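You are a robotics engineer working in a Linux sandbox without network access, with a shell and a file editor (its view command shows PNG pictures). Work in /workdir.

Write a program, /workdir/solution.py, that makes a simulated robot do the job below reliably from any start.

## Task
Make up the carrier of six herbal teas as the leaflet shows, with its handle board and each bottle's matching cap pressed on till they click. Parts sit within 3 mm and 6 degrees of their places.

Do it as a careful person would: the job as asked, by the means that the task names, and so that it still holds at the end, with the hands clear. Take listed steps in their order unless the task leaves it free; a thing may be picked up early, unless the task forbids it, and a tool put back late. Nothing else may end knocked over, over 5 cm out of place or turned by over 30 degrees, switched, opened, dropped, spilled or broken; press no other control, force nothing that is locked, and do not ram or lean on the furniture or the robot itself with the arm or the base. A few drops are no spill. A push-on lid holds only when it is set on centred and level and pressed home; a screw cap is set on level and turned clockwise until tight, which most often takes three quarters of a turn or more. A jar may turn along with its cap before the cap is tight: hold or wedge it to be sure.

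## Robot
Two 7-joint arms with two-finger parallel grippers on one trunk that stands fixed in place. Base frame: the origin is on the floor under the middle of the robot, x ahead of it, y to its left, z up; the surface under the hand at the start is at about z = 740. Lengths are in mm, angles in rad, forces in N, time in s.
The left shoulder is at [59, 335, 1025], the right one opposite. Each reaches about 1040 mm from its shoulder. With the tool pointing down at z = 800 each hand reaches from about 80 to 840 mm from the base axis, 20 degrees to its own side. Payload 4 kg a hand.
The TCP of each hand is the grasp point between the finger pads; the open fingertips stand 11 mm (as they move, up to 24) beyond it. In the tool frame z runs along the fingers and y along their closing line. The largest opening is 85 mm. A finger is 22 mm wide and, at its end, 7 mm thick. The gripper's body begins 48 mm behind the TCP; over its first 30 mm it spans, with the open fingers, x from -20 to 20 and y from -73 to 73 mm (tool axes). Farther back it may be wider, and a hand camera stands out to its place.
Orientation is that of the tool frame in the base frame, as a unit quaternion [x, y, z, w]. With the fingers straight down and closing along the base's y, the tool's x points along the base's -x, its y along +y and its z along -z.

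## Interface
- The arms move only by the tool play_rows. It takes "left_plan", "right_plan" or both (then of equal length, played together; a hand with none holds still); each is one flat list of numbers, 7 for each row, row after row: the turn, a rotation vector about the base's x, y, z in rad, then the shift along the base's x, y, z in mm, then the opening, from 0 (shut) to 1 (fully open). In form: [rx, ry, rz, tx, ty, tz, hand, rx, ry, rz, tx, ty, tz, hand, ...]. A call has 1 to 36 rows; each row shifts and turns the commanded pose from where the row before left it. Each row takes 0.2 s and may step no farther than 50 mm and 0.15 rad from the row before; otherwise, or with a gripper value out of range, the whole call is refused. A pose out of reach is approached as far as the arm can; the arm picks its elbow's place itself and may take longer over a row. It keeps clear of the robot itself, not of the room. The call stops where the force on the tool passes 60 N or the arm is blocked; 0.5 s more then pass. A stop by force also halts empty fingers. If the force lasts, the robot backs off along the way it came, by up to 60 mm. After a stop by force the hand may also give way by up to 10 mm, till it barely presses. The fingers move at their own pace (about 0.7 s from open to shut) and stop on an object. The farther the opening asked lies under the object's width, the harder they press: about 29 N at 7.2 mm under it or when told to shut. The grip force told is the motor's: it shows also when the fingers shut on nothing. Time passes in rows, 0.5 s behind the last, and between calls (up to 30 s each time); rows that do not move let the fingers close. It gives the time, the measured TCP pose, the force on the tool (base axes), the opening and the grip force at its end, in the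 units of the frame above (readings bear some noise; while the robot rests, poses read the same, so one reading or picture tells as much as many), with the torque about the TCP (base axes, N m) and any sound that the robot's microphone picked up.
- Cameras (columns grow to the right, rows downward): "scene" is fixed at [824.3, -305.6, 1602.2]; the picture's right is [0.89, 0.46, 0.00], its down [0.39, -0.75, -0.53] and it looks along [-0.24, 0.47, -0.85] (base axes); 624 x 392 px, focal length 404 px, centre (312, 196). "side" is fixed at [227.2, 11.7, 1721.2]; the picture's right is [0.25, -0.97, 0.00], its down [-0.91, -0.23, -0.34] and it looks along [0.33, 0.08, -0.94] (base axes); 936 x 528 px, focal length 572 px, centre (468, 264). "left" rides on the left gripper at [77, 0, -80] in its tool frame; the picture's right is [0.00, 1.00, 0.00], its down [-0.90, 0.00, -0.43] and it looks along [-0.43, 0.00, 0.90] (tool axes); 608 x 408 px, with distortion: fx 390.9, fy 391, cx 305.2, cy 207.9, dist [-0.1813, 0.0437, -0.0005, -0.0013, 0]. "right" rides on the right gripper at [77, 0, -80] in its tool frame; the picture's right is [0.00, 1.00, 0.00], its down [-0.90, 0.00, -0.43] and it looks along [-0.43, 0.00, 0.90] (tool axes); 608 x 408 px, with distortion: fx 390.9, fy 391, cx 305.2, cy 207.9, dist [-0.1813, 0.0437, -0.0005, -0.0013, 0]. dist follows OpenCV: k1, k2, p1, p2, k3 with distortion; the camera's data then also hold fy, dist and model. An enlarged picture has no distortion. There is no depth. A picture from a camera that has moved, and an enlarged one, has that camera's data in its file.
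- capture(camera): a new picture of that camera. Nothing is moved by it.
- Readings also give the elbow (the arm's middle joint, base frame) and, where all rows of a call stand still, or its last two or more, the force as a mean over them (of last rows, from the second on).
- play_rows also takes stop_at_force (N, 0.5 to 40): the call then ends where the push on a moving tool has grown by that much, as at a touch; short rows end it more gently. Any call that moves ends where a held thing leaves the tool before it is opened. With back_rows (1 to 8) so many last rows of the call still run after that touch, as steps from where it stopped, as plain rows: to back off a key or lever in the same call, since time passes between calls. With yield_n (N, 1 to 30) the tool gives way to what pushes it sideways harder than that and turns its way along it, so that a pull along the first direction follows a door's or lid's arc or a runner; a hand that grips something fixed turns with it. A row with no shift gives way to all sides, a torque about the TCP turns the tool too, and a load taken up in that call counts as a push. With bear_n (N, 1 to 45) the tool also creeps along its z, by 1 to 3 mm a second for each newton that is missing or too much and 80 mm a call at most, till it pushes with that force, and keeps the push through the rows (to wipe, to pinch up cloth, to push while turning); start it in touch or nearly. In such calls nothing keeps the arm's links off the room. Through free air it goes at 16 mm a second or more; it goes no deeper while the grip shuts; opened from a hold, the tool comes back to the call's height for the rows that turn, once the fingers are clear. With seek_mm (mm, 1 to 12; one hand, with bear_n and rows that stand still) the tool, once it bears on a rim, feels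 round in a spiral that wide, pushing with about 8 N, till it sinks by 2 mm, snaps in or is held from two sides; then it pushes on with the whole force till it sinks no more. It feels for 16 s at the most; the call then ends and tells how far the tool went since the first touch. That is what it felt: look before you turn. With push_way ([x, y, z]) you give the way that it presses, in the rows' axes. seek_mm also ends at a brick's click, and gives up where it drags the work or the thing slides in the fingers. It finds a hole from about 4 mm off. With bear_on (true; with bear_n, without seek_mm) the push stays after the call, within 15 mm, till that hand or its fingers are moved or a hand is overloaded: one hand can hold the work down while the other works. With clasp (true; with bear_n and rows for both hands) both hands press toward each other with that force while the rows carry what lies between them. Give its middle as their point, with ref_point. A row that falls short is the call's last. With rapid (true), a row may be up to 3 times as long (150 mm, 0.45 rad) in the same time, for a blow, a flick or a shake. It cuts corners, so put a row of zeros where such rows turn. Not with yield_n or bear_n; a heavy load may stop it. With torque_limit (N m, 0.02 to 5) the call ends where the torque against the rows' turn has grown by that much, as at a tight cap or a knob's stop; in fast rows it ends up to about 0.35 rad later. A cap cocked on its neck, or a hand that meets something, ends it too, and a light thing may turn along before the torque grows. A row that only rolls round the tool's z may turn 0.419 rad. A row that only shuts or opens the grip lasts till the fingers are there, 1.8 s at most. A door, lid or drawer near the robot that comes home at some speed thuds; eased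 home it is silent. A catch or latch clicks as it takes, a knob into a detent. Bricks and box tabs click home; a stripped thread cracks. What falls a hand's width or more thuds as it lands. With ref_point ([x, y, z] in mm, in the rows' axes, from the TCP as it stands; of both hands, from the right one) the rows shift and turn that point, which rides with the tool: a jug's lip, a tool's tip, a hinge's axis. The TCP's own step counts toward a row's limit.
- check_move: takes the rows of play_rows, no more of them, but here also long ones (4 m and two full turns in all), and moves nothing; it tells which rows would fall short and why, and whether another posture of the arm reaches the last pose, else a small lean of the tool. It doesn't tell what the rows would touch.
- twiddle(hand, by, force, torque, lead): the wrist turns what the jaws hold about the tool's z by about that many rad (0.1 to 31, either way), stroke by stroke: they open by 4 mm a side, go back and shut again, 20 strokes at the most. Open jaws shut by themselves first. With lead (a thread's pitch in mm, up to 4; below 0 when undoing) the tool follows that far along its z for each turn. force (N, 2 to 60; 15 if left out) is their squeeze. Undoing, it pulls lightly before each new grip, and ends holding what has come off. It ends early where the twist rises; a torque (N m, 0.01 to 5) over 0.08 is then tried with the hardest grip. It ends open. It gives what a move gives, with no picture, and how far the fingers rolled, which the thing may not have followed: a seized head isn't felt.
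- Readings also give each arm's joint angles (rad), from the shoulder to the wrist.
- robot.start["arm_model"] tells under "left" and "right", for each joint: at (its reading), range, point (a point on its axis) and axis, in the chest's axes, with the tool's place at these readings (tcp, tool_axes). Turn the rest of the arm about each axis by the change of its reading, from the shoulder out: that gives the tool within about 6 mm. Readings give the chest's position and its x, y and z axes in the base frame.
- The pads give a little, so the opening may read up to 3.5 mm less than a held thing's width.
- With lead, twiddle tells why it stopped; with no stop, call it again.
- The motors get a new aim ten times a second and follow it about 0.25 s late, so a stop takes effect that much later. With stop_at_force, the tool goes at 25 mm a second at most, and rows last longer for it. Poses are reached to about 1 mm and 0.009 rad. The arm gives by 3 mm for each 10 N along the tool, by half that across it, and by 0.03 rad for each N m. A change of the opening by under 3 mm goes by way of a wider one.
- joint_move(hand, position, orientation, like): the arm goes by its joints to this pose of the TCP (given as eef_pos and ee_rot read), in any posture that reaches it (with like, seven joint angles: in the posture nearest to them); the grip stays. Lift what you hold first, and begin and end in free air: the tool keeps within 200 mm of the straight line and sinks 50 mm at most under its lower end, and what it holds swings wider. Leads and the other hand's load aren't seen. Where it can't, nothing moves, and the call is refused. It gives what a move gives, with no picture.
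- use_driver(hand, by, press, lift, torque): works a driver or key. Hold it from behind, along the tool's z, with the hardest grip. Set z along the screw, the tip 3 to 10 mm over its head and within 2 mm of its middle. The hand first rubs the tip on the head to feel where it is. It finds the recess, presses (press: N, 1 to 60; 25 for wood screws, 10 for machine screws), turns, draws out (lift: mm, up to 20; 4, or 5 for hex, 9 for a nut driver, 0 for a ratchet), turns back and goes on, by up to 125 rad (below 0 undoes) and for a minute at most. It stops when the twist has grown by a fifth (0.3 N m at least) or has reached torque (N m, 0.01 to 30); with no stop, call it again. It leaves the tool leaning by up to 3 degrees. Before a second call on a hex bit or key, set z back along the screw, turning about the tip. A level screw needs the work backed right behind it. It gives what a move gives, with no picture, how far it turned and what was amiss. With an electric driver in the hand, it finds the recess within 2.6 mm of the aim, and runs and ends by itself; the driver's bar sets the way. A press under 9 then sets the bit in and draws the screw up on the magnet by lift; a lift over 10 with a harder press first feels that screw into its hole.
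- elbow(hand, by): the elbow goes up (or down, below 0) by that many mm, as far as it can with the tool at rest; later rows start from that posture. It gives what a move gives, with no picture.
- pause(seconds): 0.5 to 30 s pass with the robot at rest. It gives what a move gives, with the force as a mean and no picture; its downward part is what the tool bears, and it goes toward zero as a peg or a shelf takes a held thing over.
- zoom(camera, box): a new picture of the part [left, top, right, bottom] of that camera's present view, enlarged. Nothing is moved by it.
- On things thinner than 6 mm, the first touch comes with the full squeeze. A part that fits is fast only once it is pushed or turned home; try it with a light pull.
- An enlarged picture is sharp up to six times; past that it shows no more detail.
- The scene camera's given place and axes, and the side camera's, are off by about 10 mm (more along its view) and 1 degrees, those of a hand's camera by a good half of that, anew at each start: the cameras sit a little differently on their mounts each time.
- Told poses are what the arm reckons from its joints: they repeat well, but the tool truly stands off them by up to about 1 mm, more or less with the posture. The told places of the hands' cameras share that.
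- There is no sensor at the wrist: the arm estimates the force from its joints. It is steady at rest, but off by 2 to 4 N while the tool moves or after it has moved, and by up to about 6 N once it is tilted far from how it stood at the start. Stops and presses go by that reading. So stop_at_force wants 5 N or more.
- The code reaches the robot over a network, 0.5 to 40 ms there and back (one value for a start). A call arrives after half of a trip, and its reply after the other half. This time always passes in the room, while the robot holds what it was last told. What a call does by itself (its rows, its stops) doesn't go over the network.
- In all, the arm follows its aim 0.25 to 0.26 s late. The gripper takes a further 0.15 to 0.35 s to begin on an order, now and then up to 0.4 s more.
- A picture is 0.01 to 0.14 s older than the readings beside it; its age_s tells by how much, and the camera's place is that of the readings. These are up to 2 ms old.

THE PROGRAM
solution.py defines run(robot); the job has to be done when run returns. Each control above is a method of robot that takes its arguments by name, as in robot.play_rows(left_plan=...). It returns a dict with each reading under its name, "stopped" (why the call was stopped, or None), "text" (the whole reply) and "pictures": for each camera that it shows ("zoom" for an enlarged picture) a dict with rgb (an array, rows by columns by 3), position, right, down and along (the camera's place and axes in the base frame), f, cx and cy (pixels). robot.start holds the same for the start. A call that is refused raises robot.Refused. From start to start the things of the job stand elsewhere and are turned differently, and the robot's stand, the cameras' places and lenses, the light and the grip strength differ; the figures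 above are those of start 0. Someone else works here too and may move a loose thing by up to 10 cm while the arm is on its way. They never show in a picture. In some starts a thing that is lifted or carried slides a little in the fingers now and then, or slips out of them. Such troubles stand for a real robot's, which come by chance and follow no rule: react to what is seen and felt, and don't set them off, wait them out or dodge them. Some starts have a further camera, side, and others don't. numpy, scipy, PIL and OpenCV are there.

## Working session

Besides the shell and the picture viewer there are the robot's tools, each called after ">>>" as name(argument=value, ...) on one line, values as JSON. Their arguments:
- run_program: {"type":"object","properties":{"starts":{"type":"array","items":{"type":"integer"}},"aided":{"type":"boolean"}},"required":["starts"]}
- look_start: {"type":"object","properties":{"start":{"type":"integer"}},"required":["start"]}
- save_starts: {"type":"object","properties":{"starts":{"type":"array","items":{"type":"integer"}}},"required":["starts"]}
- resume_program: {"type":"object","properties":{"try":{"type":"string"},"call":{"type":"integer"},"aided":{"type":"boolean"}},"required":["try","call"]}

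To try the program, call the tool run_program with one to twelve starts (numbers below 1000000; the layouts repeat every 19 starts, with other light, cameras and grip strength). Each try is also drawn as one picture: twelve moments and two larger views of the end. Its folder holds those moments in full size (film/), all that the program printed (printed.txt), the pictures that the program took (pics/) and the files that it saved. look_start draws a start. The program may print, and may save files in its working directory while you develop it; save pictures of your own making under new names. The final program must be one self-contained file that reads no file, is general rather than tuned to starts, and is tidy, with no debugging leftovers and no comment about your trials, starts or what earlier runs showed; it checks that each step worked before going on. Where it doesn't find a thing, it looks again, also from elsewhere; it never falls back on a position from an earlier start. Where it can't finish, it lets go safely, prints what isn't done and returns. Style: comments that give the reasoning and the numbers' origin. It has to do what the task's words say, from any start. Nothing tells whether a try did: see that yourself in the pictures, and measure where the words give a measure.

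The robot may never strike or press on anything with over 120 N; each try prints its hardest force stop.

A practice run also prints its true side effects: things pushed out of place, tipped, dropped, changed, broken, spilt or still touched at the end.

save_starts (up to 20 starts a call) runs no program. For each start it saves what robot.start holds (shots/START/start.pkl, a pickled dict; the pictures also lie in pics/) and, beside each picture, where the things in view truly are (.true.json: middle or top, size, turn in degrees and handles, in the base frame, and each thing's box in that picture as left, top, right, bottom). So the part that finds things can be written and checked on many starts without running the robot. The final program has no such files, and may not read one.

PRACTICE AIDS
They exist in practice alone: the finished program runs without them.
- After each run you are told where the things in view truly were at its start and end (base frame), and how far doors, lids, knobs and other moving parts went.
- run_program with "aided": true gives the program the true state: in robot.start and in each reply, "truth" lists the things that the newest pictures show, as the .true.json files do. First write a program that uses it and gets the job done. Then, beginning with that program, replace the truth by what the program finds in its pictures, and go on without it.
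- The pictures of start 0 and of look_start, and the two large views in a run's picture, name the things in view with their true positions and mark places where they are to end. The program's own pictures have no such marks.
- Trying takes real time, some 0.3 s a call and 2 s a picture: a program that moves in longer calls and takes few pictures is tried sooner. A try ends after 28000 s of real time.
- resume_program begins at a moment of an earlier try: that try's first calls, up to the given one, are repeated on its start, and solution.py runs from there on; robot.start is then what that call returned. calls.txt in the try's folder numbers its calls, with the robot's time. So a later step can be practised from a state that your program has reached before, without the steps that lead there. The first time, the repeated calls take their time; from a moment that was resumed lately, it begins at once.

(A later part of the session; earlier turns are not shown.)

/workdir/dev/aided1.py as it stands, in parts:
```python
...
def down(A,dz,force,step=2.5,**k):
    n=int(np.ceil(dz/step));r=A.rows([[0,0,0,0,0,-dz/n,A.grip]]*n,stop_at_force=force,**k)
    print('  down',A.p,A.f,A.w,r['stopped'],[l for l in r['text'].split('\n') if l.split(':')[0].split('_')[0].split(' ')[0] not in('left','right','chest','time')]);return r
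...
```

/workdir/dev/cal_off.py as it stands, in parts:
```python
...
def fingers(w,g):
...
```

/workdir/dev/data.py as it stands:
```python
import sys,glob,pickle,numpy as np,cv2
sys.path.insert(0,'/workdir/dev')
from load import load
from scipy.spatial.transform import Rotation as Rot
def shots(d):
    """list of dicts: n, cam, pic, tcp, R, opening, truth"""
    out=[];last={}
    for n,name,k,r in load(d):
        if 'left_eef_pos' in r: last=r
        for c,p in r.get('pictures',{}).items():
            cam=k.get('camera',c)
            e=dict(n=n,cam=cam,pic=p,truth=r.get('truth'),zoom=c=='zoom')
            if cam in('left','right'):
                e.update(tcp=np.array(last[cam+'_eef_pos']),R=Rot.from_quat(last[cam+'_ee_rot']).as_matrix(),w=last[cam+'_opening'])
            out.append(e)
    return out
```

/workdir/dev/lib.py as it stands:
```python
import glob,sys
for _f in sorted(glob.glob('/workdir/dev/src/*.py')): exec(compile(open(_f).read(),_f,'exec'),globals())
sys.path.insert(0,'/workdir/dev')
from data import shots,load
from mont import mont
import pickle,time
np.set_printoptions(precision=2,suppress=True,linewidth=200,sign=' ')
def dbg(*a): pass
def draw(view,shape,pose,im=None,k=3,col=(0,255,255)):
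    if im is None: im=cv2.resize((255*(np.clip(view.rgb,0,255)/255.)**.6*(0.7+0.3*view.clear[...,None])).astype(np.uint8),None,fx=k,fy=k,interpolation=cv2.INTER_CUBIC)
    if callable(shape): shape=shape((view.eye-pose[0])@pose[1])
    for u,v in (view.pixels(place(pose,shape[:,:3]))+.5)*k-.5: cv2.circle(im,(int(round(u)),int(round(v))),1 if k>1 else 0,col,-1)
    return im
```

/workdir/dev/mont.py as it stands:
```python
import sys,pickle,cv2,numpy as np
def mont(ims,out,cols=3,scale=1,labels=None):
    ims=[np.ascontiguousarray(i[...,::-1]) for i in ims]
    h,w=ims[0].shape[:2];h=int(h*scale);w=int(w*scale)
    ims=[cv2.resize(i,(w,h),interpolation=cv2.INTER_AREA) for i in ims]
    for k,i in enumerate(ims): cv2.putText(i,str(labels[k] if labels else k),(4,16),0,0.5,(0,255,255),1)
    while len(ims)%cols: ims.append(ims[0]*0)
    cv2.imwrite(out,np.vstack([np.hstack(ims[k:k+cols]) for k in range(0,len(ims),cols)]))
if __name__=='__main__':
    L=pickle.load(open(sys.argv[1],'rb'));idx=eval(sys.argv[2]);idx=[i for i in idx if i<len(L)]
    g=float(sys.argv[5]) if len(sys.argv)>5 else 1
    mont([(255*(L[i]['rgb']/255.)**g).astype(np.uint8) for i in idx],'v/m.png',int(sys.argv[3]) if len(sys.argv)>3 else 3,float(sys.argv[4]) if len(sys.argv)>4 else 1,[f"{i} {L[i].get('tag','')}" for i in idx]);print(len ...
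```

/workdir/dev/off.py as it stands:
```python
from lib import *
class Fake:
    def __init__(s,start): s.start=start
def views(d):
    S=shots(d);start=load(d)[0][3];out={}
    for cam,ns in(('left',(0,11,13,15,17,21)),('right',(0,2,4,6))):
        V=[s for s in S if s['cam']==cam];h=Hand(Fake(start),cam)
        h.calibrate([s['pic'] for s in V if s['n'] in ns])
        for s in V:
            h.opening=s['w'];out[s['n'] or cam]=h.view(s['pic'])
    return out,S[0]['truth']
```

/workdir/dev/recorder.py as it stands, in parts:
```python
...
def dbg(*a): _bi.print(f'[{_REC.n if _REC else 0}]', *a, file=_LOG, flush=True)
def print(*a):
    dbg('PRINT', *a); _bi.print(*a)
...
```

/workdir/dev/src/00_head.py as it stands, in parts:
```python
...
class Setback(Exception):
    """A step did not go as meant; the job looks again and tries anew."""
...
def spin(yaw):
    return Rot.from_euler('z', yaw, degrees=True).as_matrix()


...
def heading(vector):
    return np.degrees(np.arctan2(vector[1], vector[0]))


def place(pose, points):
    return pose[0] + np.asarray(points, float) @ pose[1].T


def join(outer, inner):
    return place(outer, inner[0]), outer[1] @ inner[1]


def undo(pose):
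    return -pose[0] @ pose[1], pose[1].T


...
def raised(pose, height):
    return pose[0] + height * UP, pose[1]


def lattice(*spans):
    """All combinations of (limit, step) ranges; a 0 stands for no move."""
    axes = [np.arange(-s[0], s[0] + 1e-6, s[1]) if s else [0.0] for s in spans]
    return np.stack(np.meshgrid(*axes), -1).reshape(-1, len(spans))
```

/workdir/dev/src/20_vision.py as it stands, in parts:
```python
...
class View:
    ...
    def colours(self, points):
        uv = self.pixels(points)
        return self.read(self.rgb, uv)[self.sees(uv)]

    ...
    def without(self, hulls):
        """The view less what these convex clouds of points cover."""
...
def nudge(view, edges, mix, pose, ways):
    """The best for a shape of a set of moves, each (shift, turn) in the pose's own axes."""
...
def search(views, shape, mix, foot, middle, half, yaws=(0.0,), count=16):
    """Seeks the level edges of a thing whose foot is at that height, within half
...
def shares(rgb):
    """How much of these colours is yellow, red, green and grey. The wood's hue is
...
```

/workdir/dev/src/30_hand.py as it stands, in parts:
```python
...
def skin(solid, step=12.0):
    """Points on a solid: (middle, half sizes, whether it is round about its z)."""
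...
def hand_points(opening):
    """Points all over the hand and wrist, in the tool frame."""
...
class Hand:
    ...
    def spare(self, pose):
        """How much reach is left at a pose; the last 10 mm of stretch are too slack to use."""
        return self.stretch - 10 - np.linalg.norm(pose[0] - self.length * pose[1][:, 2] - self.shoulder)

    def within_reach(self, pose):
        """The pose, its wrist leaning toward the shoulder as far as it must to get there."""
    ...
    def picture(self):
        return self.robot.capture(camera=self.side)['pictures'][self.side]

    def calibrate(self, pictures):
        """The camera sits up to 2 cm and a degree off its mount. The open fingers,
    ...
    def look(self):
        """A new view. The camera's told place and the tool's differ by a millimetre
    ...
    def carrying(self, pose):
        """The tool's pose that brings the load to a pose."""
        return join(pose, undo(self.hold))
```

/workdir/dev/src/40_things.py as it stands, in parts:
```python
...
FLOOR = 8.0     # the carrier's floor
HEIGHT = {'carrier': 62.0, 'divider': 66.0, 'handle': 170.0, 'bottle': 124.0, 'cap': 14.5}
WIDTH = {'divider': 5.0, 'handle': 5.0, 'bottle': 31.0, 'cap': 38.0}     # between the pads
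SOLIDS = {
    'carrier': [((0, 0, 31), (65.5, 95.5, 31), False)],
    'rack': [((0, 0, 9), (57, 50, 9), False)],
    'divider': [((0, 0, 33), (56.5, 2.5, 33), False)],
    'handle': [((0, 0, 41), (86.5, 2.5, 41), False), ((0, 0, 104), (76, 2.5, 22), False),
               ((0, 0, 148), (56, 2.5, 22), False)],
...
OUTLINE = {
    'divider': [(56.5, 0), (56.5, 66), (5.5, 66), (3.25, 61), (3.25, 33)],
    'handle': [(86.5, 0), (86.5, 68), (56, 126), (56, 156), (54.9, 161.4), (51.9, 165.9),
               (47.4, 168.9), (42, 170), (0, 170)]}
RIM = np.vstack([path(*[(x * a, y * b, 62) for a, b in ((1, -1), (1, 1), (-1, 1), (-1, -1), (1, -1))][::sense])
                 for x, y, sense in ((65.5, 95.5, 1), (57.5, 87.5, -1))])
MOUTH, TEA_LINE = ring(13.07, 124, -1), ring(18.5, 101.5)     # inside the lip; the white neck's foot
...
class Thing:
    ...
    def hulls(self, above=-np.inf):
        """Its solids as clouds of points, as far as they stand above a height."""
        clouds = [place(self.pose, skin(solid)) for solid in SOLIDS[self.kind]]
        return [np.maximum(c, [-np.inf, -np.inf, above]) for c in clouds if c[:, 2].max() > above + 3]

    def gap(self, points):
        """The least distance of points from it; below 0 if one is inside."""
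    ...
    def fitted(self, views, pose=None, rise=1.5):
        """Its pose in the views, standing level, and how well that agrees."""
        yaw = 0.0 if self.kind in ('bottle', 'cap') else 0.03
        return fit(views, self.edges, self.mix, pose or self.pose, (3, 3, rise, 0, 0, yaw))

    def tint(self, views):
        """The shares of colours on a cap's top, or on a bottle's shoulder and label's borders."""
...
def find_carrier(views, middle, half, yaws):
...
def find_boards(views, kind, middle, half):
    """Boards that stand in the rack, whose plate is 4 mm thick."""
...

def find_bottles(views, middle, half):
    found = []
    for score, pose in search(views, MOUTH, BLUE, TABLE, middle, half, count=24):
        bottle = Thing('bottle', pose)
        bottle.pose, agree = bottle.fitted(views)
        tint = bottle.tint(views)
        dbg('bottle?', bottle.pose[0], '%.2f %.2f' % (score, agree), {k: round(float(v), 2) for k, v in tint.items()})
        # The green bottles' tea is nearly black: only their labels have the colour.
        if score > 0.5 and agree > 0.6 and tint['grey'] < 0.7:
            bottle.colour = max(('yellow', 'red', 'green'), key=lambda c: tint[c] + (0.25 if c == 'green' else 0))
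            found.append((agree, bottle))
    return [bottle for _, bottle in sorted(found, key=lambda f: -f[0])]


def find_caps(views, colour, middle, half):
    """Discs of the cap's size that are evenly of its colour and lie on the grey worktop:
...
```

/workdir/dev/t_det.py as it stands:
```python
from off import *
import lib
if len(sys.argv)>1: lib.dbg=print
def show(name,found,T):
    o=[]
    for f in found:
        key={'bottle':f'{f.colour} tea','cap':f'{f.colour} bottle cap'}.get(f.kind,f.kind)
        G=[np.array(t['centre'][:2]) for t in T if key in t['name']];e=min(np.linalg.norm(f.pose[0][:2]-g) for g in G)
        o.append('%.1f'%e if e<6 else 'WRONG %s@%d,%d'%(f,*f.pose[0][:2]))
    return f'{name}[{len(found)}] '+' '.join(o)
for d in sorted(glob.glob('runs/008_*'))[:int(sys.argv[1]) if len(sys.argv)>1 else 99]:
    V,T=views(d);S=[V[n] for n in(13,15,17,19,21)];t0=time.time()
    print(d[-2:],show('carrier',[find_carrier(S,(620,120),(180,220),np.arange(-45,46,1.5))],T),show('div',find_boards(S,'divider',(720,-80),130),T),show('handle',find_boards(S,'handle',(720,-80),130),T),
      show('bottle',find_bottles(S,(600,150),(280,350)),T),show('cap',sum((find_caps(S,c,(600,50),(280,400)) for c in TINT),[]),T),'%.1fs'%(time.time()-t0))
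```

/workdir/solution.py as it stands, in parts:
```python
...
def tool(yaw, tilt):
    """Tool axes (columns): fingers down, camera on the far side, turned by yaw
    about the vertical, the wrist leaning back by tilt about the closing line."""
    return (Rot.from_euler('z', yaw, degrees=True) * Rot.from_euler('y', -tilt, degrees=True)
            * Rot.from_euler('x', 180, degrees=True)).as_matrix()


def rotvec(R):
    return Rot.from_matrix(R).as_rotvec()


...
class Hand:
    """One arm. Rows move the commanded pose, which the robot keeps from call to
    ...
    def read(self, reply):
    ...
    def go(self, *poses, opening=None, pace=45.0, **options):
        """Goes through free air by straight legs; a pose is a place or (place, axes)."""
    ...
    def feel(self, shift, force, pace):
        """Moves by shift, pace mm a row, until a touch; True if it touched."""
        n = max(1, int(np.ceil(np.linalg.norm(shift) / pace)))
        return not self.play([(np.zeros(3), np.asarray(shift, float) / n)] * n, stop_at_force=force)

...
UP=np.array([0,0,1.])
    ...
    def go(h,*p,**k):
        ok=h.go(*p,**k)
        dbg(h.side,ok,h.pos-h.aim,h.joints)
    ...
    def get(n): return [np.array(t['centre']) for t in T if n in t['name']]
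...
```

View /workdir/v/m.png

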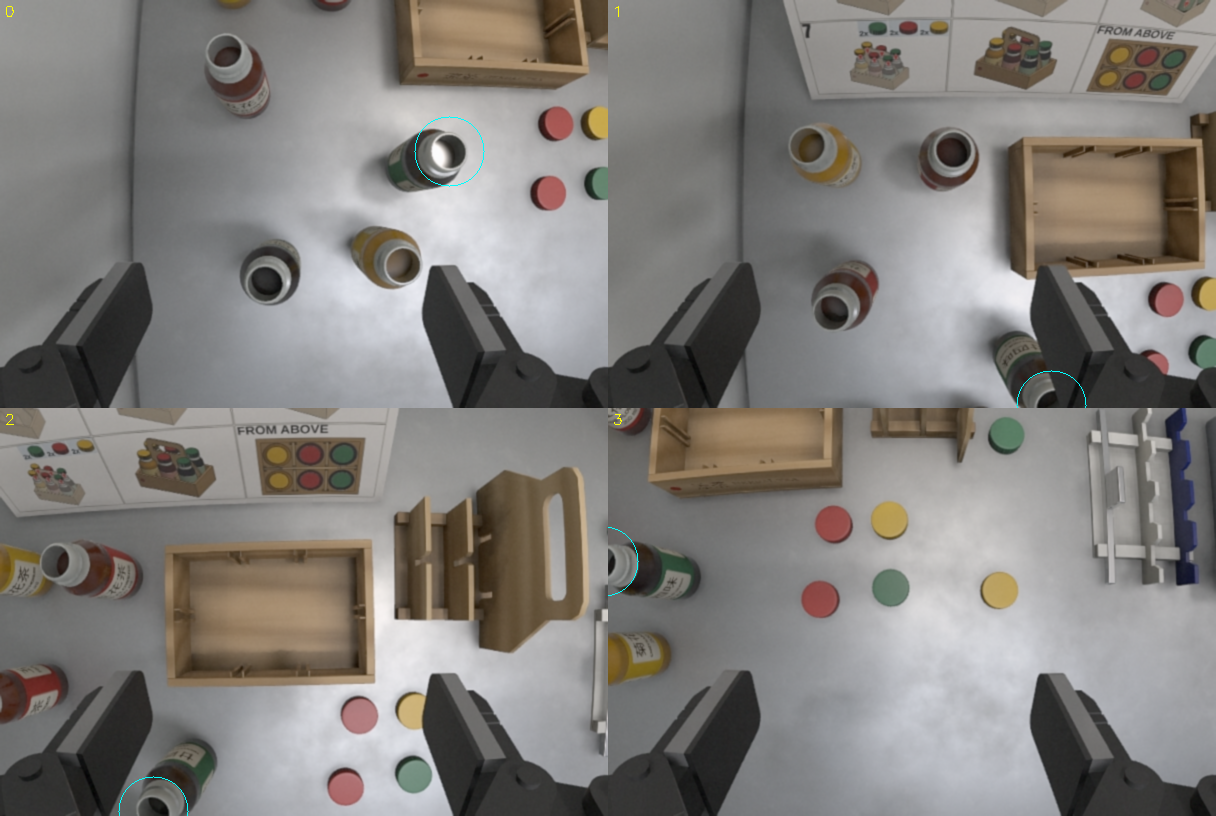

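```bash
cd /workdir; python - <<'E'
import re
p='dev/src/40_things.py';s=open(p).read()
s=s.replace("if score > 0.5 and agree > 0.6 and tint['grey'] < 0.7:","if agree > 0.55 and tint['grey'] < 0.85:")
s=s.replace("def find_bottles(views, middle, half):\n    found = []\n    for score, pose in search(views, MOUTH, BLUE, TABLE, middle, half, count=24):",
"def find_bottles(views, middle, half):\n    found = []\n    for score, pose in search(views, MOUTH, BLUE, TABLE, middle, half, count=int(np.max(half) / 12) + 1):")
open(p,'w').write(s)
E
cat > dev/src/50_job.py <<'E'


# ---------------------------------------------------------------- the job

# The leaflet's steps: kind, colour and seat in the carrier, whose red dot is at +y.
# Cells lie 60 mm apart; a cap that is home covers the top 3 mm of its bottle and more.
CELLS = [(colour, x, y) for colour, y in (('yellow', 60), ('red', 0), ('green', -60)) for x in (30, -30)]
STEPS = ([('divider', None, (0, y, FLOOR, 0)) for y in (30, -30)] + [('handle', None, (0, 0, FLOOR, 90))]
         + [('bottle', colour, (x, y, FLOOR, 0)) for colour, x, y in CELLS]
         + [('cap', colour, (x, y, FLOOR + 113.5, 0)) for colour, x, y in CELLS])
# Openings on the way to a part and on letting go: what the neighbours leave room for.
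OPENING = {'divider': (24, 22), 'handle': (25, 25), 'bottle': (52, 46), 'cap': (56, 50)}
# How far above its seat a part's foot meets the first thing that it could catch on.
ENTRY = {'divider': 54.0, 'handle': 66.0, 'bottle': 66.0, 'cap': 10.5}
# Places of the camera over the worktop, looking straight down from z = 1150.
SURVEY = [(500, 310), (700, 310), (700, 80), (700, -100), (500, -60), (520, 130)]
ELSEWHERE = [(400, 220), (600, 380), (760, 200), (740, -20), (600, -150), (400, -100)]


def grip_on(kind, tilt, shift):
    """The tool's pose in a part's frame as it grips it, shifted along the part's x."""
    lean, axes = np.radians(tilt), tool(0, tilt)
    if kind in OUTLINE:     # a point 12 mm up the pads, 9 mm under the top edge
        up, height = 12, HEIGHT[kind] - 9
    elif kind == 'bottle':  # flat on the neck, the pads' corners just over the collar at 112
        up, height = 4, 117 + 8 * np.tan(lean)
    else:                   # the pads' corners 3 mm over the cap's foot
        up, height = 3, 6 + 11 * np.sin(lean)
    return np.array([shift, 0, height]) - axes[:, 2] * (tip(WIDTH[kind]) - up), axes


def apart(one, other):
    return np.linalg.norm((one[0] - other[0])[:2])


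class Job:
    def __init__(self, robot):
        self.robot = robot
        self.left, self.right = Hand(robot, 'left'), Hand(robot, 'right')
        self.carrier = self.rack = None
        self.loose, self.placed = [], []
        self.dot = 1        # -1 if the carrier stands with its red dot to the right

    # ---- knowing where things are

    def things(self):
        return [t for t in (self.carrier, self.rack) if t] + self.loose + self.placed

    def move_carrier(self, pose):
        self.carrier.pose = pose
        for thing in self.placed:
            thing.pose = join(pose, thing.seat)

    def goal(self, seat):
        x, y, z, yaw = seat
        return join(self.carrier.pose, at(x, self.dot * y, z, yaw))

    def unfold(self, hand, park):
        """At the start the last joint is near its stop. Half a turn, away from the stop,
        brings the camera to the far side; the pictures on the way true the camera."""
        pictures = [self.robot.start['pictures'][hand.side]]
        left = hand is self.left
        yaw = 90 if (hand.joints[6] > 0) != left else -90
        for pose in ((np.array([480.0, 150 if left else -220, 1030]), tool(yaw, 5)), park):
            hand.go(pose, opening=WIDE)
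            pictures.append(hand.picture())
        for shift in (40, -80, 40):
            if hand.calibrate(pictures):
                break
            hand.go((hand.aim[0] + [shift, 0, 0], hand.aim[1]))
            pictures.append(hand.picture())
        return [hand.view(picture) for picture in pictures]

    def survey(self, wanted, views=()):
        """Finds the carrier and all loose parts. If fewer are seen than the steps
        still to do want, it looks from elsewhere too."""
        views = list(views)
        for places in (SURVEY, ELSEWHERE):
            for x, y in places:
                camera = np.array([x, y, 1150.0]), tool(0, 25)
                self.travel(self.left, self.left.within_reach(join(camera, (-LENS[0], np.eye(3)))), WIDE)
                views.append(self.left.look())
            carrier = find_carrier(views, (620, 120), (230, 250), np.arange(-60, 61, 1.5))
            if not carrier:
                continue
            self.carrier = carrier
            self.move_carrier(carrier.pose)
            found = find_bottles(views, (600, 150), (300, 340))
            found += [cap for colour in TINT for cap in find_caps(views, colour, (600, 70), (300, 410))]
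            for kind in OUTLINE:
                if any(step[0] == kind for step in wanted):
                    found += find_boards(views, kind, (720, -80), 150)
            self.loose = [t for t in found if carrier.gap(place(t.pose, [(0, 0, 20)])) > 0]
            boards = [t for t in self.loose if t.kind in OUTLINE]
            if len(boards) == 3:
                self.rack = Thing('rack', (np.mean([t.pose[0] for t in boards], 0), boards[0].pose[1]))
            have = [(t.kind, t.colour) for t in self.loose + [h.load for h in (self.left, self.right) if h.load]]
            want = [step[:2] for step in wanted]
            dbg('survey', self.carrier.pose[0], heading(self.carrier.pose[1][:, 0]), [(str(t), t.pose[0].round().tolist()) for t in self.loose])
            if all(have.count(part) >= want.count(part) for part in want):
                break
        if not self.carrier:
            raise Setback('the carrier was not found')
        return views

    def find_dot(self, views):
        """The red dot is on one long face, 80 mm from its middle and 37 up. If that spot
        of the near face is bare wood, the carrier stands the other way round."""
        spot = place(self.carrier.pose, [-65.5, 80, 37] + lattice(0, (3, 1.5), (3, 1.5)))
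        seen = []
        for view in views:
            sight = view.eye - spot[0]
            if -sight @ self.carrier.pose[1][:, 0] > 0.15 * np.linalg.norm(sight):
                seen.append(shares(view.without([h for t in self.loose for h in t.hulls()
                                                 if t.pose[0][0] < spot[0, 0]]).colours(spot)))
        dbg('dot', [(round(s['red'], 2), round(s['wood'], 2)) for s in seen])
        if any(s['red'] > 0.3 for s in seen):
            return 1
        return -1 if any(s['wood'] > 0.9 for s in seen) else 0

    def spot(self, hand, thing):
        """Looks at a loose part from close by; it must be about where it was."""
        views, middle = [hand.look()], thing.pose[0]
        bottles = find_bottles(views, middle, 140)
        if any(min(apart(b.pose, t.pose) for t in self.things()) > 15 for b in bottles
               if self.carrier.gap(place(b.pose, [(0, 0, 20)])) > 25):
            raise Setback('a bottle has been moved')
        if thing.kind in OUTLINE:
            ways = lattice((9, 1), (9, 1), 0, 0, 0, (0.06, 0.02))
            pose, agree = thing.fitted(views, nudge(views[0], thing.edges, WOOD, thing.pose, ways))
            found = [pose] if agree > 0.5 else []
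        else:
            found = bottles if thing.kind == 'bottle' else find_caps(views, thing.colour, middle, 15)
            found = [t.pose for t in found if apart(t.pose, thing.pose) < 15]
        if not found:
            raise Setback(f'the {thing} is not where it was')
        dbg('spot', thing, found[0][0], found[0][0] - thing.pose[0])
        thing.pose = found[0][0], found[0][1] if thing.kind in OUTLINE else thing.pose[1]

    def sight_carrier(self, hand, view):
        """Finds the carrier's rim again, less what the load and the parts in it hide."""
        view = view.without(hand.load.hulls() if hand.load else [])
        for attempt in range(2):
            rim = TABLE + HEIGHT['carrier']
            views = [view.without([hull for t in self.placed + self.loose for hull in t.hulls(rim + 13)])]
            pose = nudge(views[0], self.carrier.edges, WOOD, self.carrier.pose,
                         lattice((6, 1), (6, 1), 0, 0, 0, (0.03, 0.015)))
            pose, agree = self.carrier.fitted(views, pose)
            dbg('carrier', pose[0], '%.2f' % heading(pose[1][:, 0]), pose[0] - self.carrier.pose[0], '%.2f' % agree)
            if agree > 0.55:
                return self.move_carrier(pose)
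            yaws = heading(self.carrier.pose[1][:, 0]) + np.arange(-45, 46, 1.5)
            for _, pose in search([view], RIM, WOOD, TABLE, self.carrier.pose[0], 120, yaws, 1):
                self.move_carrier(pose)
        raise Setback('the carrier is not where it was')

    def sight_load(self, hand, view):
        """Where the load is seen in the tool frame. Between the pads it can
        only slide along them and swing about the closing line."""
        load = hand.load
        pivot = np.array([0, 0, HEIGHT[load.kind] - 6]), np.eye(3)

        def edges(eye):
            return load.edges(eye + pivot[0]) - np.r_[pivot[0], 0, 0, 0]

        pose = join(join(view.tool, hand.hold), pivot)
        slack = (3, 0.5, 3, 0.005, 0.08, 0.005)
        best = fit([view], edges, load.mix, pose, slack, 1.5)
        if best[1] < 0.75:
            pose = nudge(view, edges, load.mix, pose, lattice((8, 1), 0, (12, 1), 0, (0.36, 0.04), 0))
            best = max(best, fit([view], edges, load.mix, pose, slack, 1.5), key=lambda found: found[1])
        return join(undo(view.tool), join(best[0], undo(pivot))), best[1]

    def check_load(self, hand, view):
        """Follows a slide in the fingers. The change since the grip is used, so
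        that what the fit always gets wrong drops out."""
        if abs(hand.opening - WIDTH[hand.load.kind]) > 3.8:
            raise Setback(f'the {hand.load} has slipped out')
        seen, agree = self.sight_load(hand, view)
        hold = join(seen, hand.bias)
        dbg('load', hand.load, '%.2f' % agree, place(undo(hand.hold), hold[0]), np.degrees(rotvec(hand.hold[1].T @ hold[1])))
        if agree > 0.4:
            hand.hold = hold
        hand.load.pose = join(view.tool, hand.hold)

    # ---- moving

    def clearance(self, points, but):
        gaps = [t.gap(points) for t in self.things() if t is not but and np.linalg.norm(t.pose[0] - points[0]) < 450]
        return min(gaps + [WALL - 8 - points[:, 1].max()])

    def choose(self, hand, thing, goal):
        """The grip, and the part's turn here and at its goal, with most room round the hand.
        It must reach a little above both, where the part moves straight. Gives (cost, ...)."""
        board = thing.kind in OUTLINE
        points = [hand_points(opening) for opening in OPENING[thing.kind]]

        def cheapest(pose, yaws, grip, rise, points):
            best = np.inf, pose
            for yaw in yaws:
                turned = pose[0], pose[1] @ spin(yaw)
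                there, absolute = join(turned, grip), heading(turned[1][:, 0])
                if abs(absolute) < 115 and hand.spare(raised(there, rise)) > 0:
                    room = self.clearance(place(there, points), thing)
                    if room > 1:
                        cost = 30 / min(room, 20) + abs(absolute) / 100
                        best = min(best, (cost, turned), key=lambda found: found[0])
            return best

        best = (np.inf,)
        for tilt in {'divider': (25, 30, 35, 20), 'handle': (40, 35, 30)}.get(thing.kind, range(6, 36, 3)):
            for shift in (0,) if board else (0, 2, 4):
                grip = grip_on(thing.kind, tilt, shift)
                cost = (abs(tilt - 25) / 50 if thing.kind == 'divider' else 0) if board else tilt / 12 + shift / 3
                put = cheapest(goal, (0, 180) if board else (0, -8, 8), grip, 72, points[1])
                if cost + put[0] < best[0]:
                    here = thing.pose if board else at(*thing.pose[0])
                    take = cheapest(here, (0, 180) if board else range(-75, 76, 15), grip, 30, points[0])
                    best = min(best, (cost + put[0] + take[0], grip, take[1], put[1], tilt, shift), key=lambda found: found[0])
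        return best

    def travel(self, hand, goal=None, opening=None, above=False):
        """Up, across and down. Anything may have been moved since it was seen, so hand and
        load cross over the tallest thing. With above, it stops over the goal."""
        points = hand_points(hand.opening)
        if hand.load:
            points = np.vstack([points] + [place(hand.hold, skin(s)) for s in SOLIDS[hand.load.kind]])
        tallest = max([t.pose[0][2] + HEIGHT.get(t.kind, 0) for t in self.loose + self.placed]
                      + [TABLE + HEIGHT['bottle']])
        way = []
        for pose in (hand.aim, goal or hand.aim):
            low = place(pose, points)[:, 2].min()
            if not way and low < tallest:
                way.append(hand.within_reach(raised(pose, min(30, tallest - low))))
            way.append(hand.within_reach(raised(pose, max(0, tallest + 14 - low))))
        way += [goal] if goal and not above else []
        way = [b for a, b in zip([hand.aim] + way, way)
               if np.linalg.norm(a[0] - b[0]) + 100 * np.linalg.norm(a[1] - b[1]) > 0.5]
        hand.go(*way, opening=opening, pace=30 if hand.load else 45)

    # ---- taking and putting

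    def take(self, hand, kind, colour, goal):
        """Grips the loose part of that sort that suits the goal best."""
        plans = [(self.choose(hand, t, goal), t) for t in self.loose if (t.kind, t.colour) == (kind, colour)]
        if not plans:
            raise Setback(f'no {Thing(kind, goal, colour)} was found')
        plan, thing = min(plans, key=lambda found: found[0][0])
        if plan[0] == np.inf:
            raise Setback(f'there is no room to grip the {thing}')
        _, grip, thing.pose, turned = plan[:4]
        dbg('take', thing, thing.pose[0], 'cost %.1f yaw %.0f put %.0f' % (plan[0], heading(thing.pose[1][:, 0]), heading(turned[1][:, 0])), plan[4:])
        self.travel(hand, hand.within_reach(raised(join(thing.pose, grip), 60)), OPENING[kind][0], above=True)
        self.spot(hand, thing)
        hand.go(raised(join(thing.pose, grip), 28))
        self.settle(hand, thing, 6)
        hand.go(raised(join(thing.pose, grip), 22))
        if hand.feel(8, (22, 4)):
            raise Setback(f'the fingers touched something on the way to the {thing}')
        hand.grip(0)
        if abs(hand.opening - WIDTH[kind]) > 3.8:
            raise Setback(f'the fingers missed the {thing}')
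        view = self.settle(hand, thing, 8)
        self.loose.remove(thing)
        thing.home, thing.turn = thing.pose, goal[1].T @ turned[1]
        hand.load, hand.hold = thing, join(undo(view.tool), thing.pose)
        seen, agree = self.sight_load(hand, view)
        hand.bias = join(undo(seen), hand.hold)
        dbg('gripped', hand.opening, '%.2f' % agree, hand.bias[0], np.degrees(rotvec(hand.bias[1])))

    def settle(self, hand, thing, reach):
        """A last look at a part between or just under the fingers."""
        view = hand.look()
        ways = lattice((reach, 0.75), (reach, 0.75), 0, 0, 0, 0)
        pose, agree = thing.fitted([view], nudge(view, thing.edges, thing.mix, thing.pose, ways), 0.7)
        dbg('settle', thing, pose[0] - thing.pose[0], '%.2f' % agree)
        if agree < 0.45:
            raise Setback(f'the {thing} has been moved')
        thing.pose = pose
        return view

    def target(self, hand, seat):
        """Looks at the load and at where it is to go; gives that pose."""
        view, load = hand.look(), hand.load
        self.check_load(hand, view)
        self.sight_carrier(hand, view)
        goal = self.goal(seat)
        return goal[0], goal[1] @ load.turn

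    def mouth(self, hand, goal):
        """The cap's seat on the bottle as it really stands: it has 2 mm of play in its cell."""
        bottle = min((t for t in self.placed if t.kind == 'bottle'), key=lambda t: apart(t.pose, goal))
        hidden = hand.load.hulls() + [h for t in self.placed if t.kind == 'handle' for h in t.hulls(bottle.pose[0][2] + 140)]
        view = hand.look().without(hidden)
        pose = nudge(view, bottle.edges, BLUE, bottle.pose, lattice((5, 0.5), (5, 0.5), 0, 0, 0, 0))
        pose, agree = bottle.fitted([view], pose)
        dbg('mouth', pose[0], pose[0] - bottle.pose[0], '%.2f' % agree)
        if agree < 0.5:
            raise Setback(f'the mouth of the {bottle} was not made out')
        bottle.pose, bottle.seat = pose, join(undo(self.carrier.pose), pose)
        return place(pose, (0, 0, 113.5)), goal[1]

    def lower(self, hand, goal):
        """Lowers the load from just over its entry by touch; gives how far it stays above its seat.
        The stop comes a quarter second late, so the rows are short where a touch is likely."""
        kind = hand.load.kind
        entry = ENTRY[kind]

        def left():
            return (join(hand.pose, hand.hold)[0] - goal[0])[2]

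        hand.clicked = False
        legs = [(entry + 10, 1.0)] if kind == 'cap' else [(20, 1.5), (entry - 22, 4), (13, 1.5)]
        hand.feel(7, *legs)
        dbg('lowered %.1f' % left(), hand.clicked, hand.stopped)
        if kind in ('cap', 'handle') and left() < 7 or kind == 'divider' and 1.5 < left() < entry - 15:
            hand.feel(22, (max(left(), 0) + 10, 1.0))
            dbg('pressed %.1f' % left(), hand.clicked, hand.stopped)
        return left()

    def put(self, hand, seat):
        """Brings the load to its seat, lets go and looks whether it is there."""
        load, kind = hand.load, hand.load.kind
        # A bottle comes down 10 mm off the handle; a cap waits over the handle, where
        # the camera sees the mouth past it.
        aside = {'bottle': (10 * np.sign(seat[0]), 0, 0), 'cap': (-35, 0, 52)}.get(kind, (0, 0, 0))

        def waiting(goal):
            pose = goal[0] + self.carrier.pose[1] @ aside + (ENTRY[kind] + 10) * UP, goal[1]
            return hand.within_reach(hand.carrying(pose))

        goal = self.goal(seat)
        self.travel(hand, waiting((goal[0], goal[1] @ load.turn)), above=True)
        for _ in range(3):
            before = self.carrier.pose
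            goal = self.target(hand, seat)
            self.travel(hand, waiting(goal), above=True)
            if apart(before, self.carrier.pose) < 15:
                break
        for miss in ((0, 0), (0, 0), (1, 0), (-1, 0), (0, 1.2), (0, -1.2)):
            if kind == 'cap':
                goal = self.mouth(hand, goal)
                hand.go(hand.carrying(raised(goal, ENTRY[kind] + 60)), pace=20)
            else:
                hand.go(waiting(goal), pace=20)
                goal = self.target(hand, seat)
            aim = place(goal, (*miss, 0)), goal[1]
            hand.go(hand.carrying(raised(aim, ENTRY[kind] + 4)), pace=15)
            if self.lower(hand, goal) < 2.5 and (hand.clicked or kind in ('divider', 'bottle')):
                break
            if abs(hand.opening - WIDTH[kind]) > 3.8:
                raise Setback(f'the {load} has slipped out')
            hand.go(hand.carrying(raised(aim, ENTRY[kind] + (60 if kind == 'cap' else 8))), waiting(goal), pace=10)
        else:
            raise Setback(f'the {load} does not go in')
        hand.grip(OPENING[kind][1])
        hand.load = None
        load.pose, load.seat = goal, join(undo(self.carrier.pose), goal)
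        self.placed.append(load)
        hand.go(raised(hand.aim, 20), raised(hand.aim, 68), pace=20)
        view = hand.look()
        pose, agree = load.fitted([view], nudge(view, load.edges, load.mix, goal, lattice((4, 0.5), (4, 0.5), 0, 0, 0, 0)))
        dbg('placed', load, pose[0] - goal[0], '%.2f' % agree)

    def recover(self, wanted):
        for hand in (self.left, self.right):
            if hand.load and abs(hand.opening - WIDTH[hand.load.kind]) > 3.8:
                hand.load = None
            if not hand.load:
                hand.grip(max(hand.ask, hand.opening + 15))
            self.travel(hand)
        if not self.right.load:
            self.travel(self.right, PARK)
        if not self.left.load:
            self.survey(wanted)

    def step(self, kind, colour, seat):
        hand = self.right if kind == 'handle' else self.left
        if kind == 'divider' and not self.right.load and not hand.load:
            # The handle stands too close beside the last divider: the right hand lifts it away.
            if all(self.choose(hand, t, self.goal(seat))[0] > 12 for t in self.loose if t.kind == kind):
                self.travel(hand, ASIDE)
                self.take(self.right, 'handle', None, self.goal(STEPS[2][2]))
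                self.travel(self.right, WAIT)
        if kind == 'handle':
            self.travel(self.left, ASIDE)
        if not hand.load:
            self.take(hand, kind, colour, self.goal(seat))
        self.put(hand, seat)
        if kind == 'handle':
            self.travel(hand, PARK)

    def work(self):
        self.unfold(self.right, PARK)
        views = self.unfold(self.left, ASIDE)
        self.dot = self.find_dot(self.survey(STEPS, views)) or 1
        for k, step in enumerate(STEPS):
            for attempt in range(4):
                try:
                    if attempt:
                        self.recover(STEPS[k:])
                    self.step(*step)
                    break
                except (Setback, self.robot.Refused) as setback:
                    print('Setback:', setback)
            else:
                print('Not done: from step', k)
                return
        self.travel(self.left, ASIDE)
        print('Done')


PARK = np.array([480.0, -380, 1030]), tool(0, 15)
WAIT = np.array([600.0, -330, 1000]), tool(45, 40)
ASIDE = np.array([450.0, 310, 1040]), tool(0, 20)


def run(robot):
    Job(robot).work()
E
cat > dev/build.py <<'E'
import glob,sys,re
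src=''.join(open(f).read() for f in sorted(glob.glob('/workdir/dev/src/*.py')))
if 'final' in sys.argv:
    src=''.join(l for l in src.splitlines(True) if not l.strip().startswith('dbg('))
else:
    src+=open('/workdir/dev/recorder.py').read()
compile(src,'solution.py','exec')
open('/workdir/solution.py','w').write(src);print(len(src.splitlines()),'lines')
E
python dev/build.py; python dev/t_det.py
```

```text
1079 lines
22 carrier[1] 0.1 div[2] 0.2 0.3 handle[1] 0.6 bottle[6] 0.5 0.1 0.5 0.4 0.3 0.5 cap[6] 0.4 1.3 0.2 0.8 1.1 0.9 7.2s
23 carrier[1] 0.5 div[2] 0.5 0.5 handle[1] 0.5 bottle[6] 1.4 1.6 0.3 0.5 0.9 1.2 cap[6] 0.5 1.4 0.4 0.8 1.2 1.2 6.8s
25 carrier[1] 0.6 div[2] 0.5 0.6 handle[1] 1.1 bottle[6] 0.5 0.8 0.5 0.9 0.6 0.7 cap[6] 1.2 0.5 0.5 0.2 0.4 0.7 5.9s
27 carrier[1] 1.6 div[2] 2.0 1.8 handle[1] 1.4 bottle[6] 1.7 1.2 1.7 1.1 1.4 2.0 cap[6] 2.2 1.4 1.2 1.5 1.7 1.2 6.4s
28 carrier[1] 0.6 div[2] 0.5 0.3 handle[1] 0.7 bottle[6] 0.5 1.0 0.7 0.3 0.7 0.8 cap[6] 0.9 0.3 0.1 0.4 1.1 0.4 6.4s
29 carrier[1] 0.8 div[2] 0.5 0.2 handle[1] 0.8 bottle[6] 1.1 0.3 0.7 1.2 0.5 1.0 cap[6] 0.3 1.0 0.3 0.2 1.0 1.2 5.7s
30 carrier[1] 0.9 div[2] 0.8 0.7 handle[1] 0.8 bottle[6] 1.3 0.9 0.7 0.6 1.2 1.0 cap[6] 0.3 0.7 1.1 1.4 0.9 0.9 5.4s
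33 carrier[1] 2.4 div[2] 2.2 2.4 handle[1] 1.2 bottle[6] 2.1 2.5 4.0 2.9 2.5 2.9 cap[6] 2.1 2.6 2.0 2.4 1.8 2.1 5.6s
35 carrier[1] 0.6 div[2] 0.3 0.4 handle[1] 0.7 bottle[6] 1.1 0.8 0.3 0.7 1.1 0.6 cap[5] 0.4 1.0 0.8 0.6 0.9 6.2s
36 carrier[1] 0.3 div[2] 0.7 0.7 handle[1] 1.2 bottle[6] 0.7 1.0 0.8 1.2 0.5 1.0 cap[6] 0.6 0.6 1.0 1.0 1.2 1.5 5.8s
```

```bash
cd /workdir; ls shots/0 shots/0/pics; cat > dev/t_plan.py <<'E'
from lib import *
import json
class Fake:
    def __init__(s,start): s.start=start
def truth(n):
    T={}
    for f in glob.glob(f'shots/{n}/**/*.true.json',recursive=True):
        J=json.load(open(f));J=J if isinstance(J,list) else J.get('things',J)
        for t in J: T[t['name'],tuple(t['centre'])]=t
    return list(T.values())
def job_of(n):
    j=Job(Fake(pickle.load(open(f'shots/{n}/start.pkl','rb'))))
    for t in truth(n):
        c=t['centre'];nm=t['name']
        if 'carrier' in nm: j.carrier=Thing('carrier',at(c[0],c[1],740,t['yaw']+90))
        elif 'divider' in nm: j.loose.append(Thing('divider',at(c[0],c[1],744,t['yaw'])))
        elif 'handle' in nm: j.loose.append(Thing('handle',at(c[0],c[1],744,t['yaw'])))
        elif 'tea bottle' in nm: j.loose.append(Thing('bottle',at(c[0],c[1],740),nm.split()[0]))
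        elif 'bottle cap' in nm: j.loose.append(Thing('cap',at(c[0],c[1],740),nm.split()[0]))
    j.rack=Thing('rack',at(749,-75,744))
    return j
if __name__=='__main__':
  for n in range(19):
    j=job_of(n);o=[];t0=time.time();H=None
    for k,(kind,col,seat) in enumerate(STEPS):
        h=j.right if kind=='handle' else j.left;g=j.goal(seat)
        if k==1:
            H=[t for t in j.loose if t.kind=='handle'][0];o.append('(%.0f)'%min(j.choose(h,t,g)[0] for t in j.loose if t.kind==kind));j.loose.remove(H)
        if k==2:j.loose.append(H)
        P=[(j.choose(h,t,g),t) for t in j.loose if (t.kind,t.colour)==(kind,col)]
        if not P: o.append('--');continue
        p,t=min(P,key=lambda f:f[0][0])
        o.append('INF' if p[0]==np.inf else '%.0f:%d/%d/%d'%(p[0],p[4],p[5],round(heading(p[2][1][:,0]))))
        j.loose.remove(t);t.pose=g;j.placed.append(t)
    print(n,' '.join(o),'%.0fs'%(time.time()-t0))
E
python dev/t_plan.py
```

```text
shots/0:
pics
start.pkl

shots/0/pics:
000_left.json
000_left.png
000_left.true.json
000_right.json
000_right.png
000_right.true.json
000_scene.json
000_scene.png
000_scene.true.json
000_side.json
000_side.png
000_side.true.json
0 INF (inf) INF 4:40/0/0 5:6/0/0 5:15/0/45 6:6/0/0 6:6/0/0 6:6/0/0 6:6/0/0 7:6/0/0 8:12/0/30 9:6/0/0 8:15/0/0 9:6/0/0 8:15/0/0 12s
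1 INF (inf) INF INF 5:6/0/0 4:6/0/0 6:6/0/0 7:24/0/45 8:12/0/0 6:6/0/0 7:6/0/0 8:9/0/-30 9:6/0/0 8:15/0/0 11:12/0/0 9:18/0/0 11s
2 INF (inf) INF 4:40/0/0 5:6/0/0 6:18/0/45 6:6/0/0 6:6/0/0 6:6/0/0 6:6/0/0 7:6/0/0 9:21/0/45 9:6/0/0 8:15/0/0 9:6/0/0 8:15/0/0 12s
3 INF (inf) INF 4:40/0/0 5:6/0/0 4:9/0/0 6:6/0/0 6:6/0/0 6:6/0/0 6:6/0/0 7:6/0/0 7:6/0/-30 9:6/0/0 8:15/0/0 9:6/0/0 8:15/0/0 11s
4 INF (inf) INF 4:40/0/0 5:6/0/0 4:6/0/0 6:6/0/0 8:33/0/45 6:6/0/0 6:6/0/0 7:6/0/0 7:6/0/0 9:6/0/0 8:15/0/30 9:6/0/30 8:15/0/0 11s
5 INF (inf) INF 4:40/0/0 5:6/0/0 4:6/0/0 6:6/0/0 7:27/0/45 6:6/0/0 6:6/0/0 7:6/0/0 9:24/0/0 9:6/0/0 8:18/0/45 9:6/0/0 8:15/0/15 12s
6 INF (inf) INF 4:40/0/0 5:6/0/0 5:15/0/45 6:6/0/0 7:24/0/45 6:6/0/0 6:6/0/0 7:6/0/0 9:18/0/30 9:6/0/0 8:18/0/0 9:6/0/0 8:21/0/-15 11s
7 INF (inf) INF INF 5:6/0/0 4:6/0/0 6:6/0/0 8:27/0/45 7:9/0/0 6:6/0/0 7:6/0/0 7:6/0/0 9:6/0/0 8:15/0/0 9:9/0/0 8:15/0/0 10s
8 INF (inf) INF 4:40/0/0 5:6/0/0 5:18/0/45 6:6/0/0 6:12/0/30 6:6/0/0 6:6/0/0 7:6/0/0 7:6/0/0 9:6/0/45 8:15/0/0 9:6/0/0 8:15/0/0 11s
9 INF (inf) INF 4:40/0/0 5:6/0/0 6:21/0/45 6:6/0/0 6:6/0/0 6:6/0/0 6:6/0/0 7:6/0/0 8:6/0/-75 9:6/0/0 8:15/0/0 9:6/0/0 8:15/0/0 11s
10 INF (inf) INF 4:40/0/0 5:6/0/0 4:6/0/0 6:6/0/0 6:6/0/0 7:9/0/0 6:6/0/0 7:6/0/0 9:9/0/60 9:6/0/-30 8:15/0/-15 9:9/0/0 10:21/0/-75 11s
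11 INF (inf) INF 4:40/0/0 5:6/0/0 5:15/0/45 6:6/0/0 6:6/0/0 6:6/0/0 6:6/0/0 7:6/0/0 7:6/0/30 9:6/0/0 8:15/0/0 9:9/0/0 8:18/0/0 12s
12 INF (inf) INF 4:40/0/0 5:6/0/0 4:6/0/0 6:6/0/0 6:6/0/0 6:6/0/0 6:6/0/0 7:6/0/0 9:27/0/0 9:6/0/0 8:15/0/45 9:6/0/0 8:18/0/0 12s
13 INF (inf) INF 4:40/0/0 5:6/0/0 4:6/0/0 6:6/0/0 7:12/0/30 6:6/0/0 6:6/0/0 7:6/0/0 7:9/0/30 9:6/0/0 8:15/0/45 9:6/0/0 8:18/0/15 11s
14 INF (inf) INF 4:40/0/0 5:6/0/0 6:18/0/45 6:6/0/0 6:6/0/0 7:6/0/0 6:6/0/0 7:6/0/0 8:24/0/0 9:6/0/0 8:15/0/0 9:9/0/30 8:15/0/0 11s
15 INF (inf) INF 4:40/0/0 5:6/0/0 4:6/0/0 6:6/0/0 6:6/0/0 6:6/0/0 6:6/0/0 7:6/0/0 7:6/0/-30 9:6/0/0 8:15/0/0 9:6/0/0 8:15/0/0 11s
16 INF (inf) INF 4:40/0/0 5:6/0/0 4:6/0/0 6:6/0/0 6:9/0/0 6:6/0/0 6:6/0/0 7:6/0/0 7:6/0/-45 9:6/0/0 8:15/0/-15 9:6/0/0 11:24/0/-75 12s
17 INF (inf) INF 4:40/0/0 5:6/0/0 4:6/0/0 6:6/0/0 7:15/0/45 6:6/0/0 6:6/0/0 7:6/0/0 8:6/0/45 9:6/0/0 8:15/0/0 9:6/0/0 8:15/0/30 13s
18 INF (inf) INF 4:40/0/0 5:6/0/0 4:6/0/0 6:6/0/0 6:6/0/0 6:6/0/0 6:6/0/0 7:6/0/0 7:6/0/0 9:6/0/0 8:15/0/30 9:6/0/0 8:18/0/-15 11s
```

```bash
cd /workdir; python - <<'E'
p='dev/src/40_things.py';s=open(p).read()
s=s.replace("""    'carrier': [((0, 0, 31), (65.5, 95.5, 31), False)],""","""    'carrier': [((61.5 * x, 91.5 * y, 31), (4 if x else 65.5, 4 if y else 95.5, 31), False)
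                for x, y in ((1, 0), (-1, 0), (0, 1), (0, -1))],""")
open(p,'w').write(s)
p='dev/src/50_job.py';s=open(p).read()
s=s.replace("""    def goal(self, seat):""","""    def outside(self, thing):
        return (np.abs(place(undo(self.carrier.pose), thing.pose[0])[:2]) > (65.5, 95.5)).any()

    def goal(self, seat):""")
s=s.replace("self.loose = [t for t in found if carrier.gap(place(t.pose, [(0, 0, 20)])) > 0]","self.loose = [t for t in found if self.outside(t)]")
s=s.replace("""        if any(min(apart(b.pose, t.pose) for t in self.things()) > 15 for b in bottles
               if self.carrier.gap(place(b.pose, [(0, 0, 20)])) > 25):""","""        if any(min(apart(b.pose, t.pose) for t in self.things()) > 15 for b in bottles if self.outside(b)):""")
s=s.replace("'handle': (40, 35, 30)}","'handle': (40, 43, 46, 49)}")
s=s.replace("cost = (abs(tilt - 25) / 50 if thing.kind == 'divider' else 0) if board else tilt / 12 + shift / 3","cost = abs(tilt - 25) / 20 if board else tilt / 12 + shift / 3")
open(p,'w').write(s)
E
python dev/t_plan.py | cut -c1-60; python dev/build.py
```

```text
0 8:25/0/0 (inf) 3:25/0/0 5:40/0/0 5:6/0/0 5:15/0/45 6:6/0/0
1 8:25/0/0 (inf) 3:25/0/0 5:49/0/0 5:6/0/0 4:6/0/0 6:6/0/0 7
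2 8:25/0/0 (inf) 3:25/0/0 5:40/0/0 5:6/0/0 6:18/0/45 6:6/0/0
3 8:25/0/0 (inf) 3:25/0/0 5:40/0/0 5:6/0/0 4:9/0/0 6:6/0/0 6
4 8:25/0/0 (inf) 3:25/0/0 5:40/0/0 5:6/0/0 4:6/0/0 6:6/0/0 8
5 8:25/0/0 (inf) 3:25/0/0 5:40/0/0 5:6/0/0 4:6/0/0 6:6/0/0 7
6 8:25/0/0 (inf) 3:25/0/0 5:40/0/0 5:6/0/0 5:15/0/45 6:6/0/0
7 8:25/0/0 (inf) 3:25/0/0 5:49/0/0 5:6/0/0 4:6/0/0 6:6/0/0 8
8 8:25/0/0 (inf) 3:25/0/0 5:40/0/0 5:6/0/0 5:18/0/45 6:6/0/0
9 8:25/0/0 (inf) 3:25/0/0 5:40/0/0 5:6/0/0 6:21/0/45 6:6/0/0
10 8:25/0/0 (inf) 3:25/0/0 5:40/0/0 5:6/0/0 4:6/0/0 6:6/0/0 
11 8:25/0/0 (inf) 3:25/0/0 5:40/0/0 5:6/0/0 5:15/0/45 6:6/0/
12 8:25/0/0 (inf) 3:25/0/0 5:40/0/0 5:6/0/0 4:6/0/0 6:6/0/0 
13 8:25/0/0 (inf) 3:25/0/0 5:40/0/0 5:6/0/0 4:6/0/0 6:6/0/0 
14 8:25/0/0 (inf) 3:25/0/0 5:40/0/0 5:6/0/0 6:18/0/45 6:6/0/
15 8:25/0/0 (inf) 3:25/0/0 5:40/0/0 5:6/0/0 4:6/0/0 6:6/0/0 
16 8:25/0/0 (inf) 3:25/0/0 5:40/0/0 5:6/0/0 4:6/0/0 6:6/0/0 
17 8:25/0/0 (inf) 3:25/0/0 5:40/0/0 5:6/0/0 4:6/0/0 6:6/0/0 
18 8:25/0/0 (inf) 3:25/0/0 5:40/0/0 5:6/0/0 4:6/0/0 6:6/0/0 
1082 lines
```

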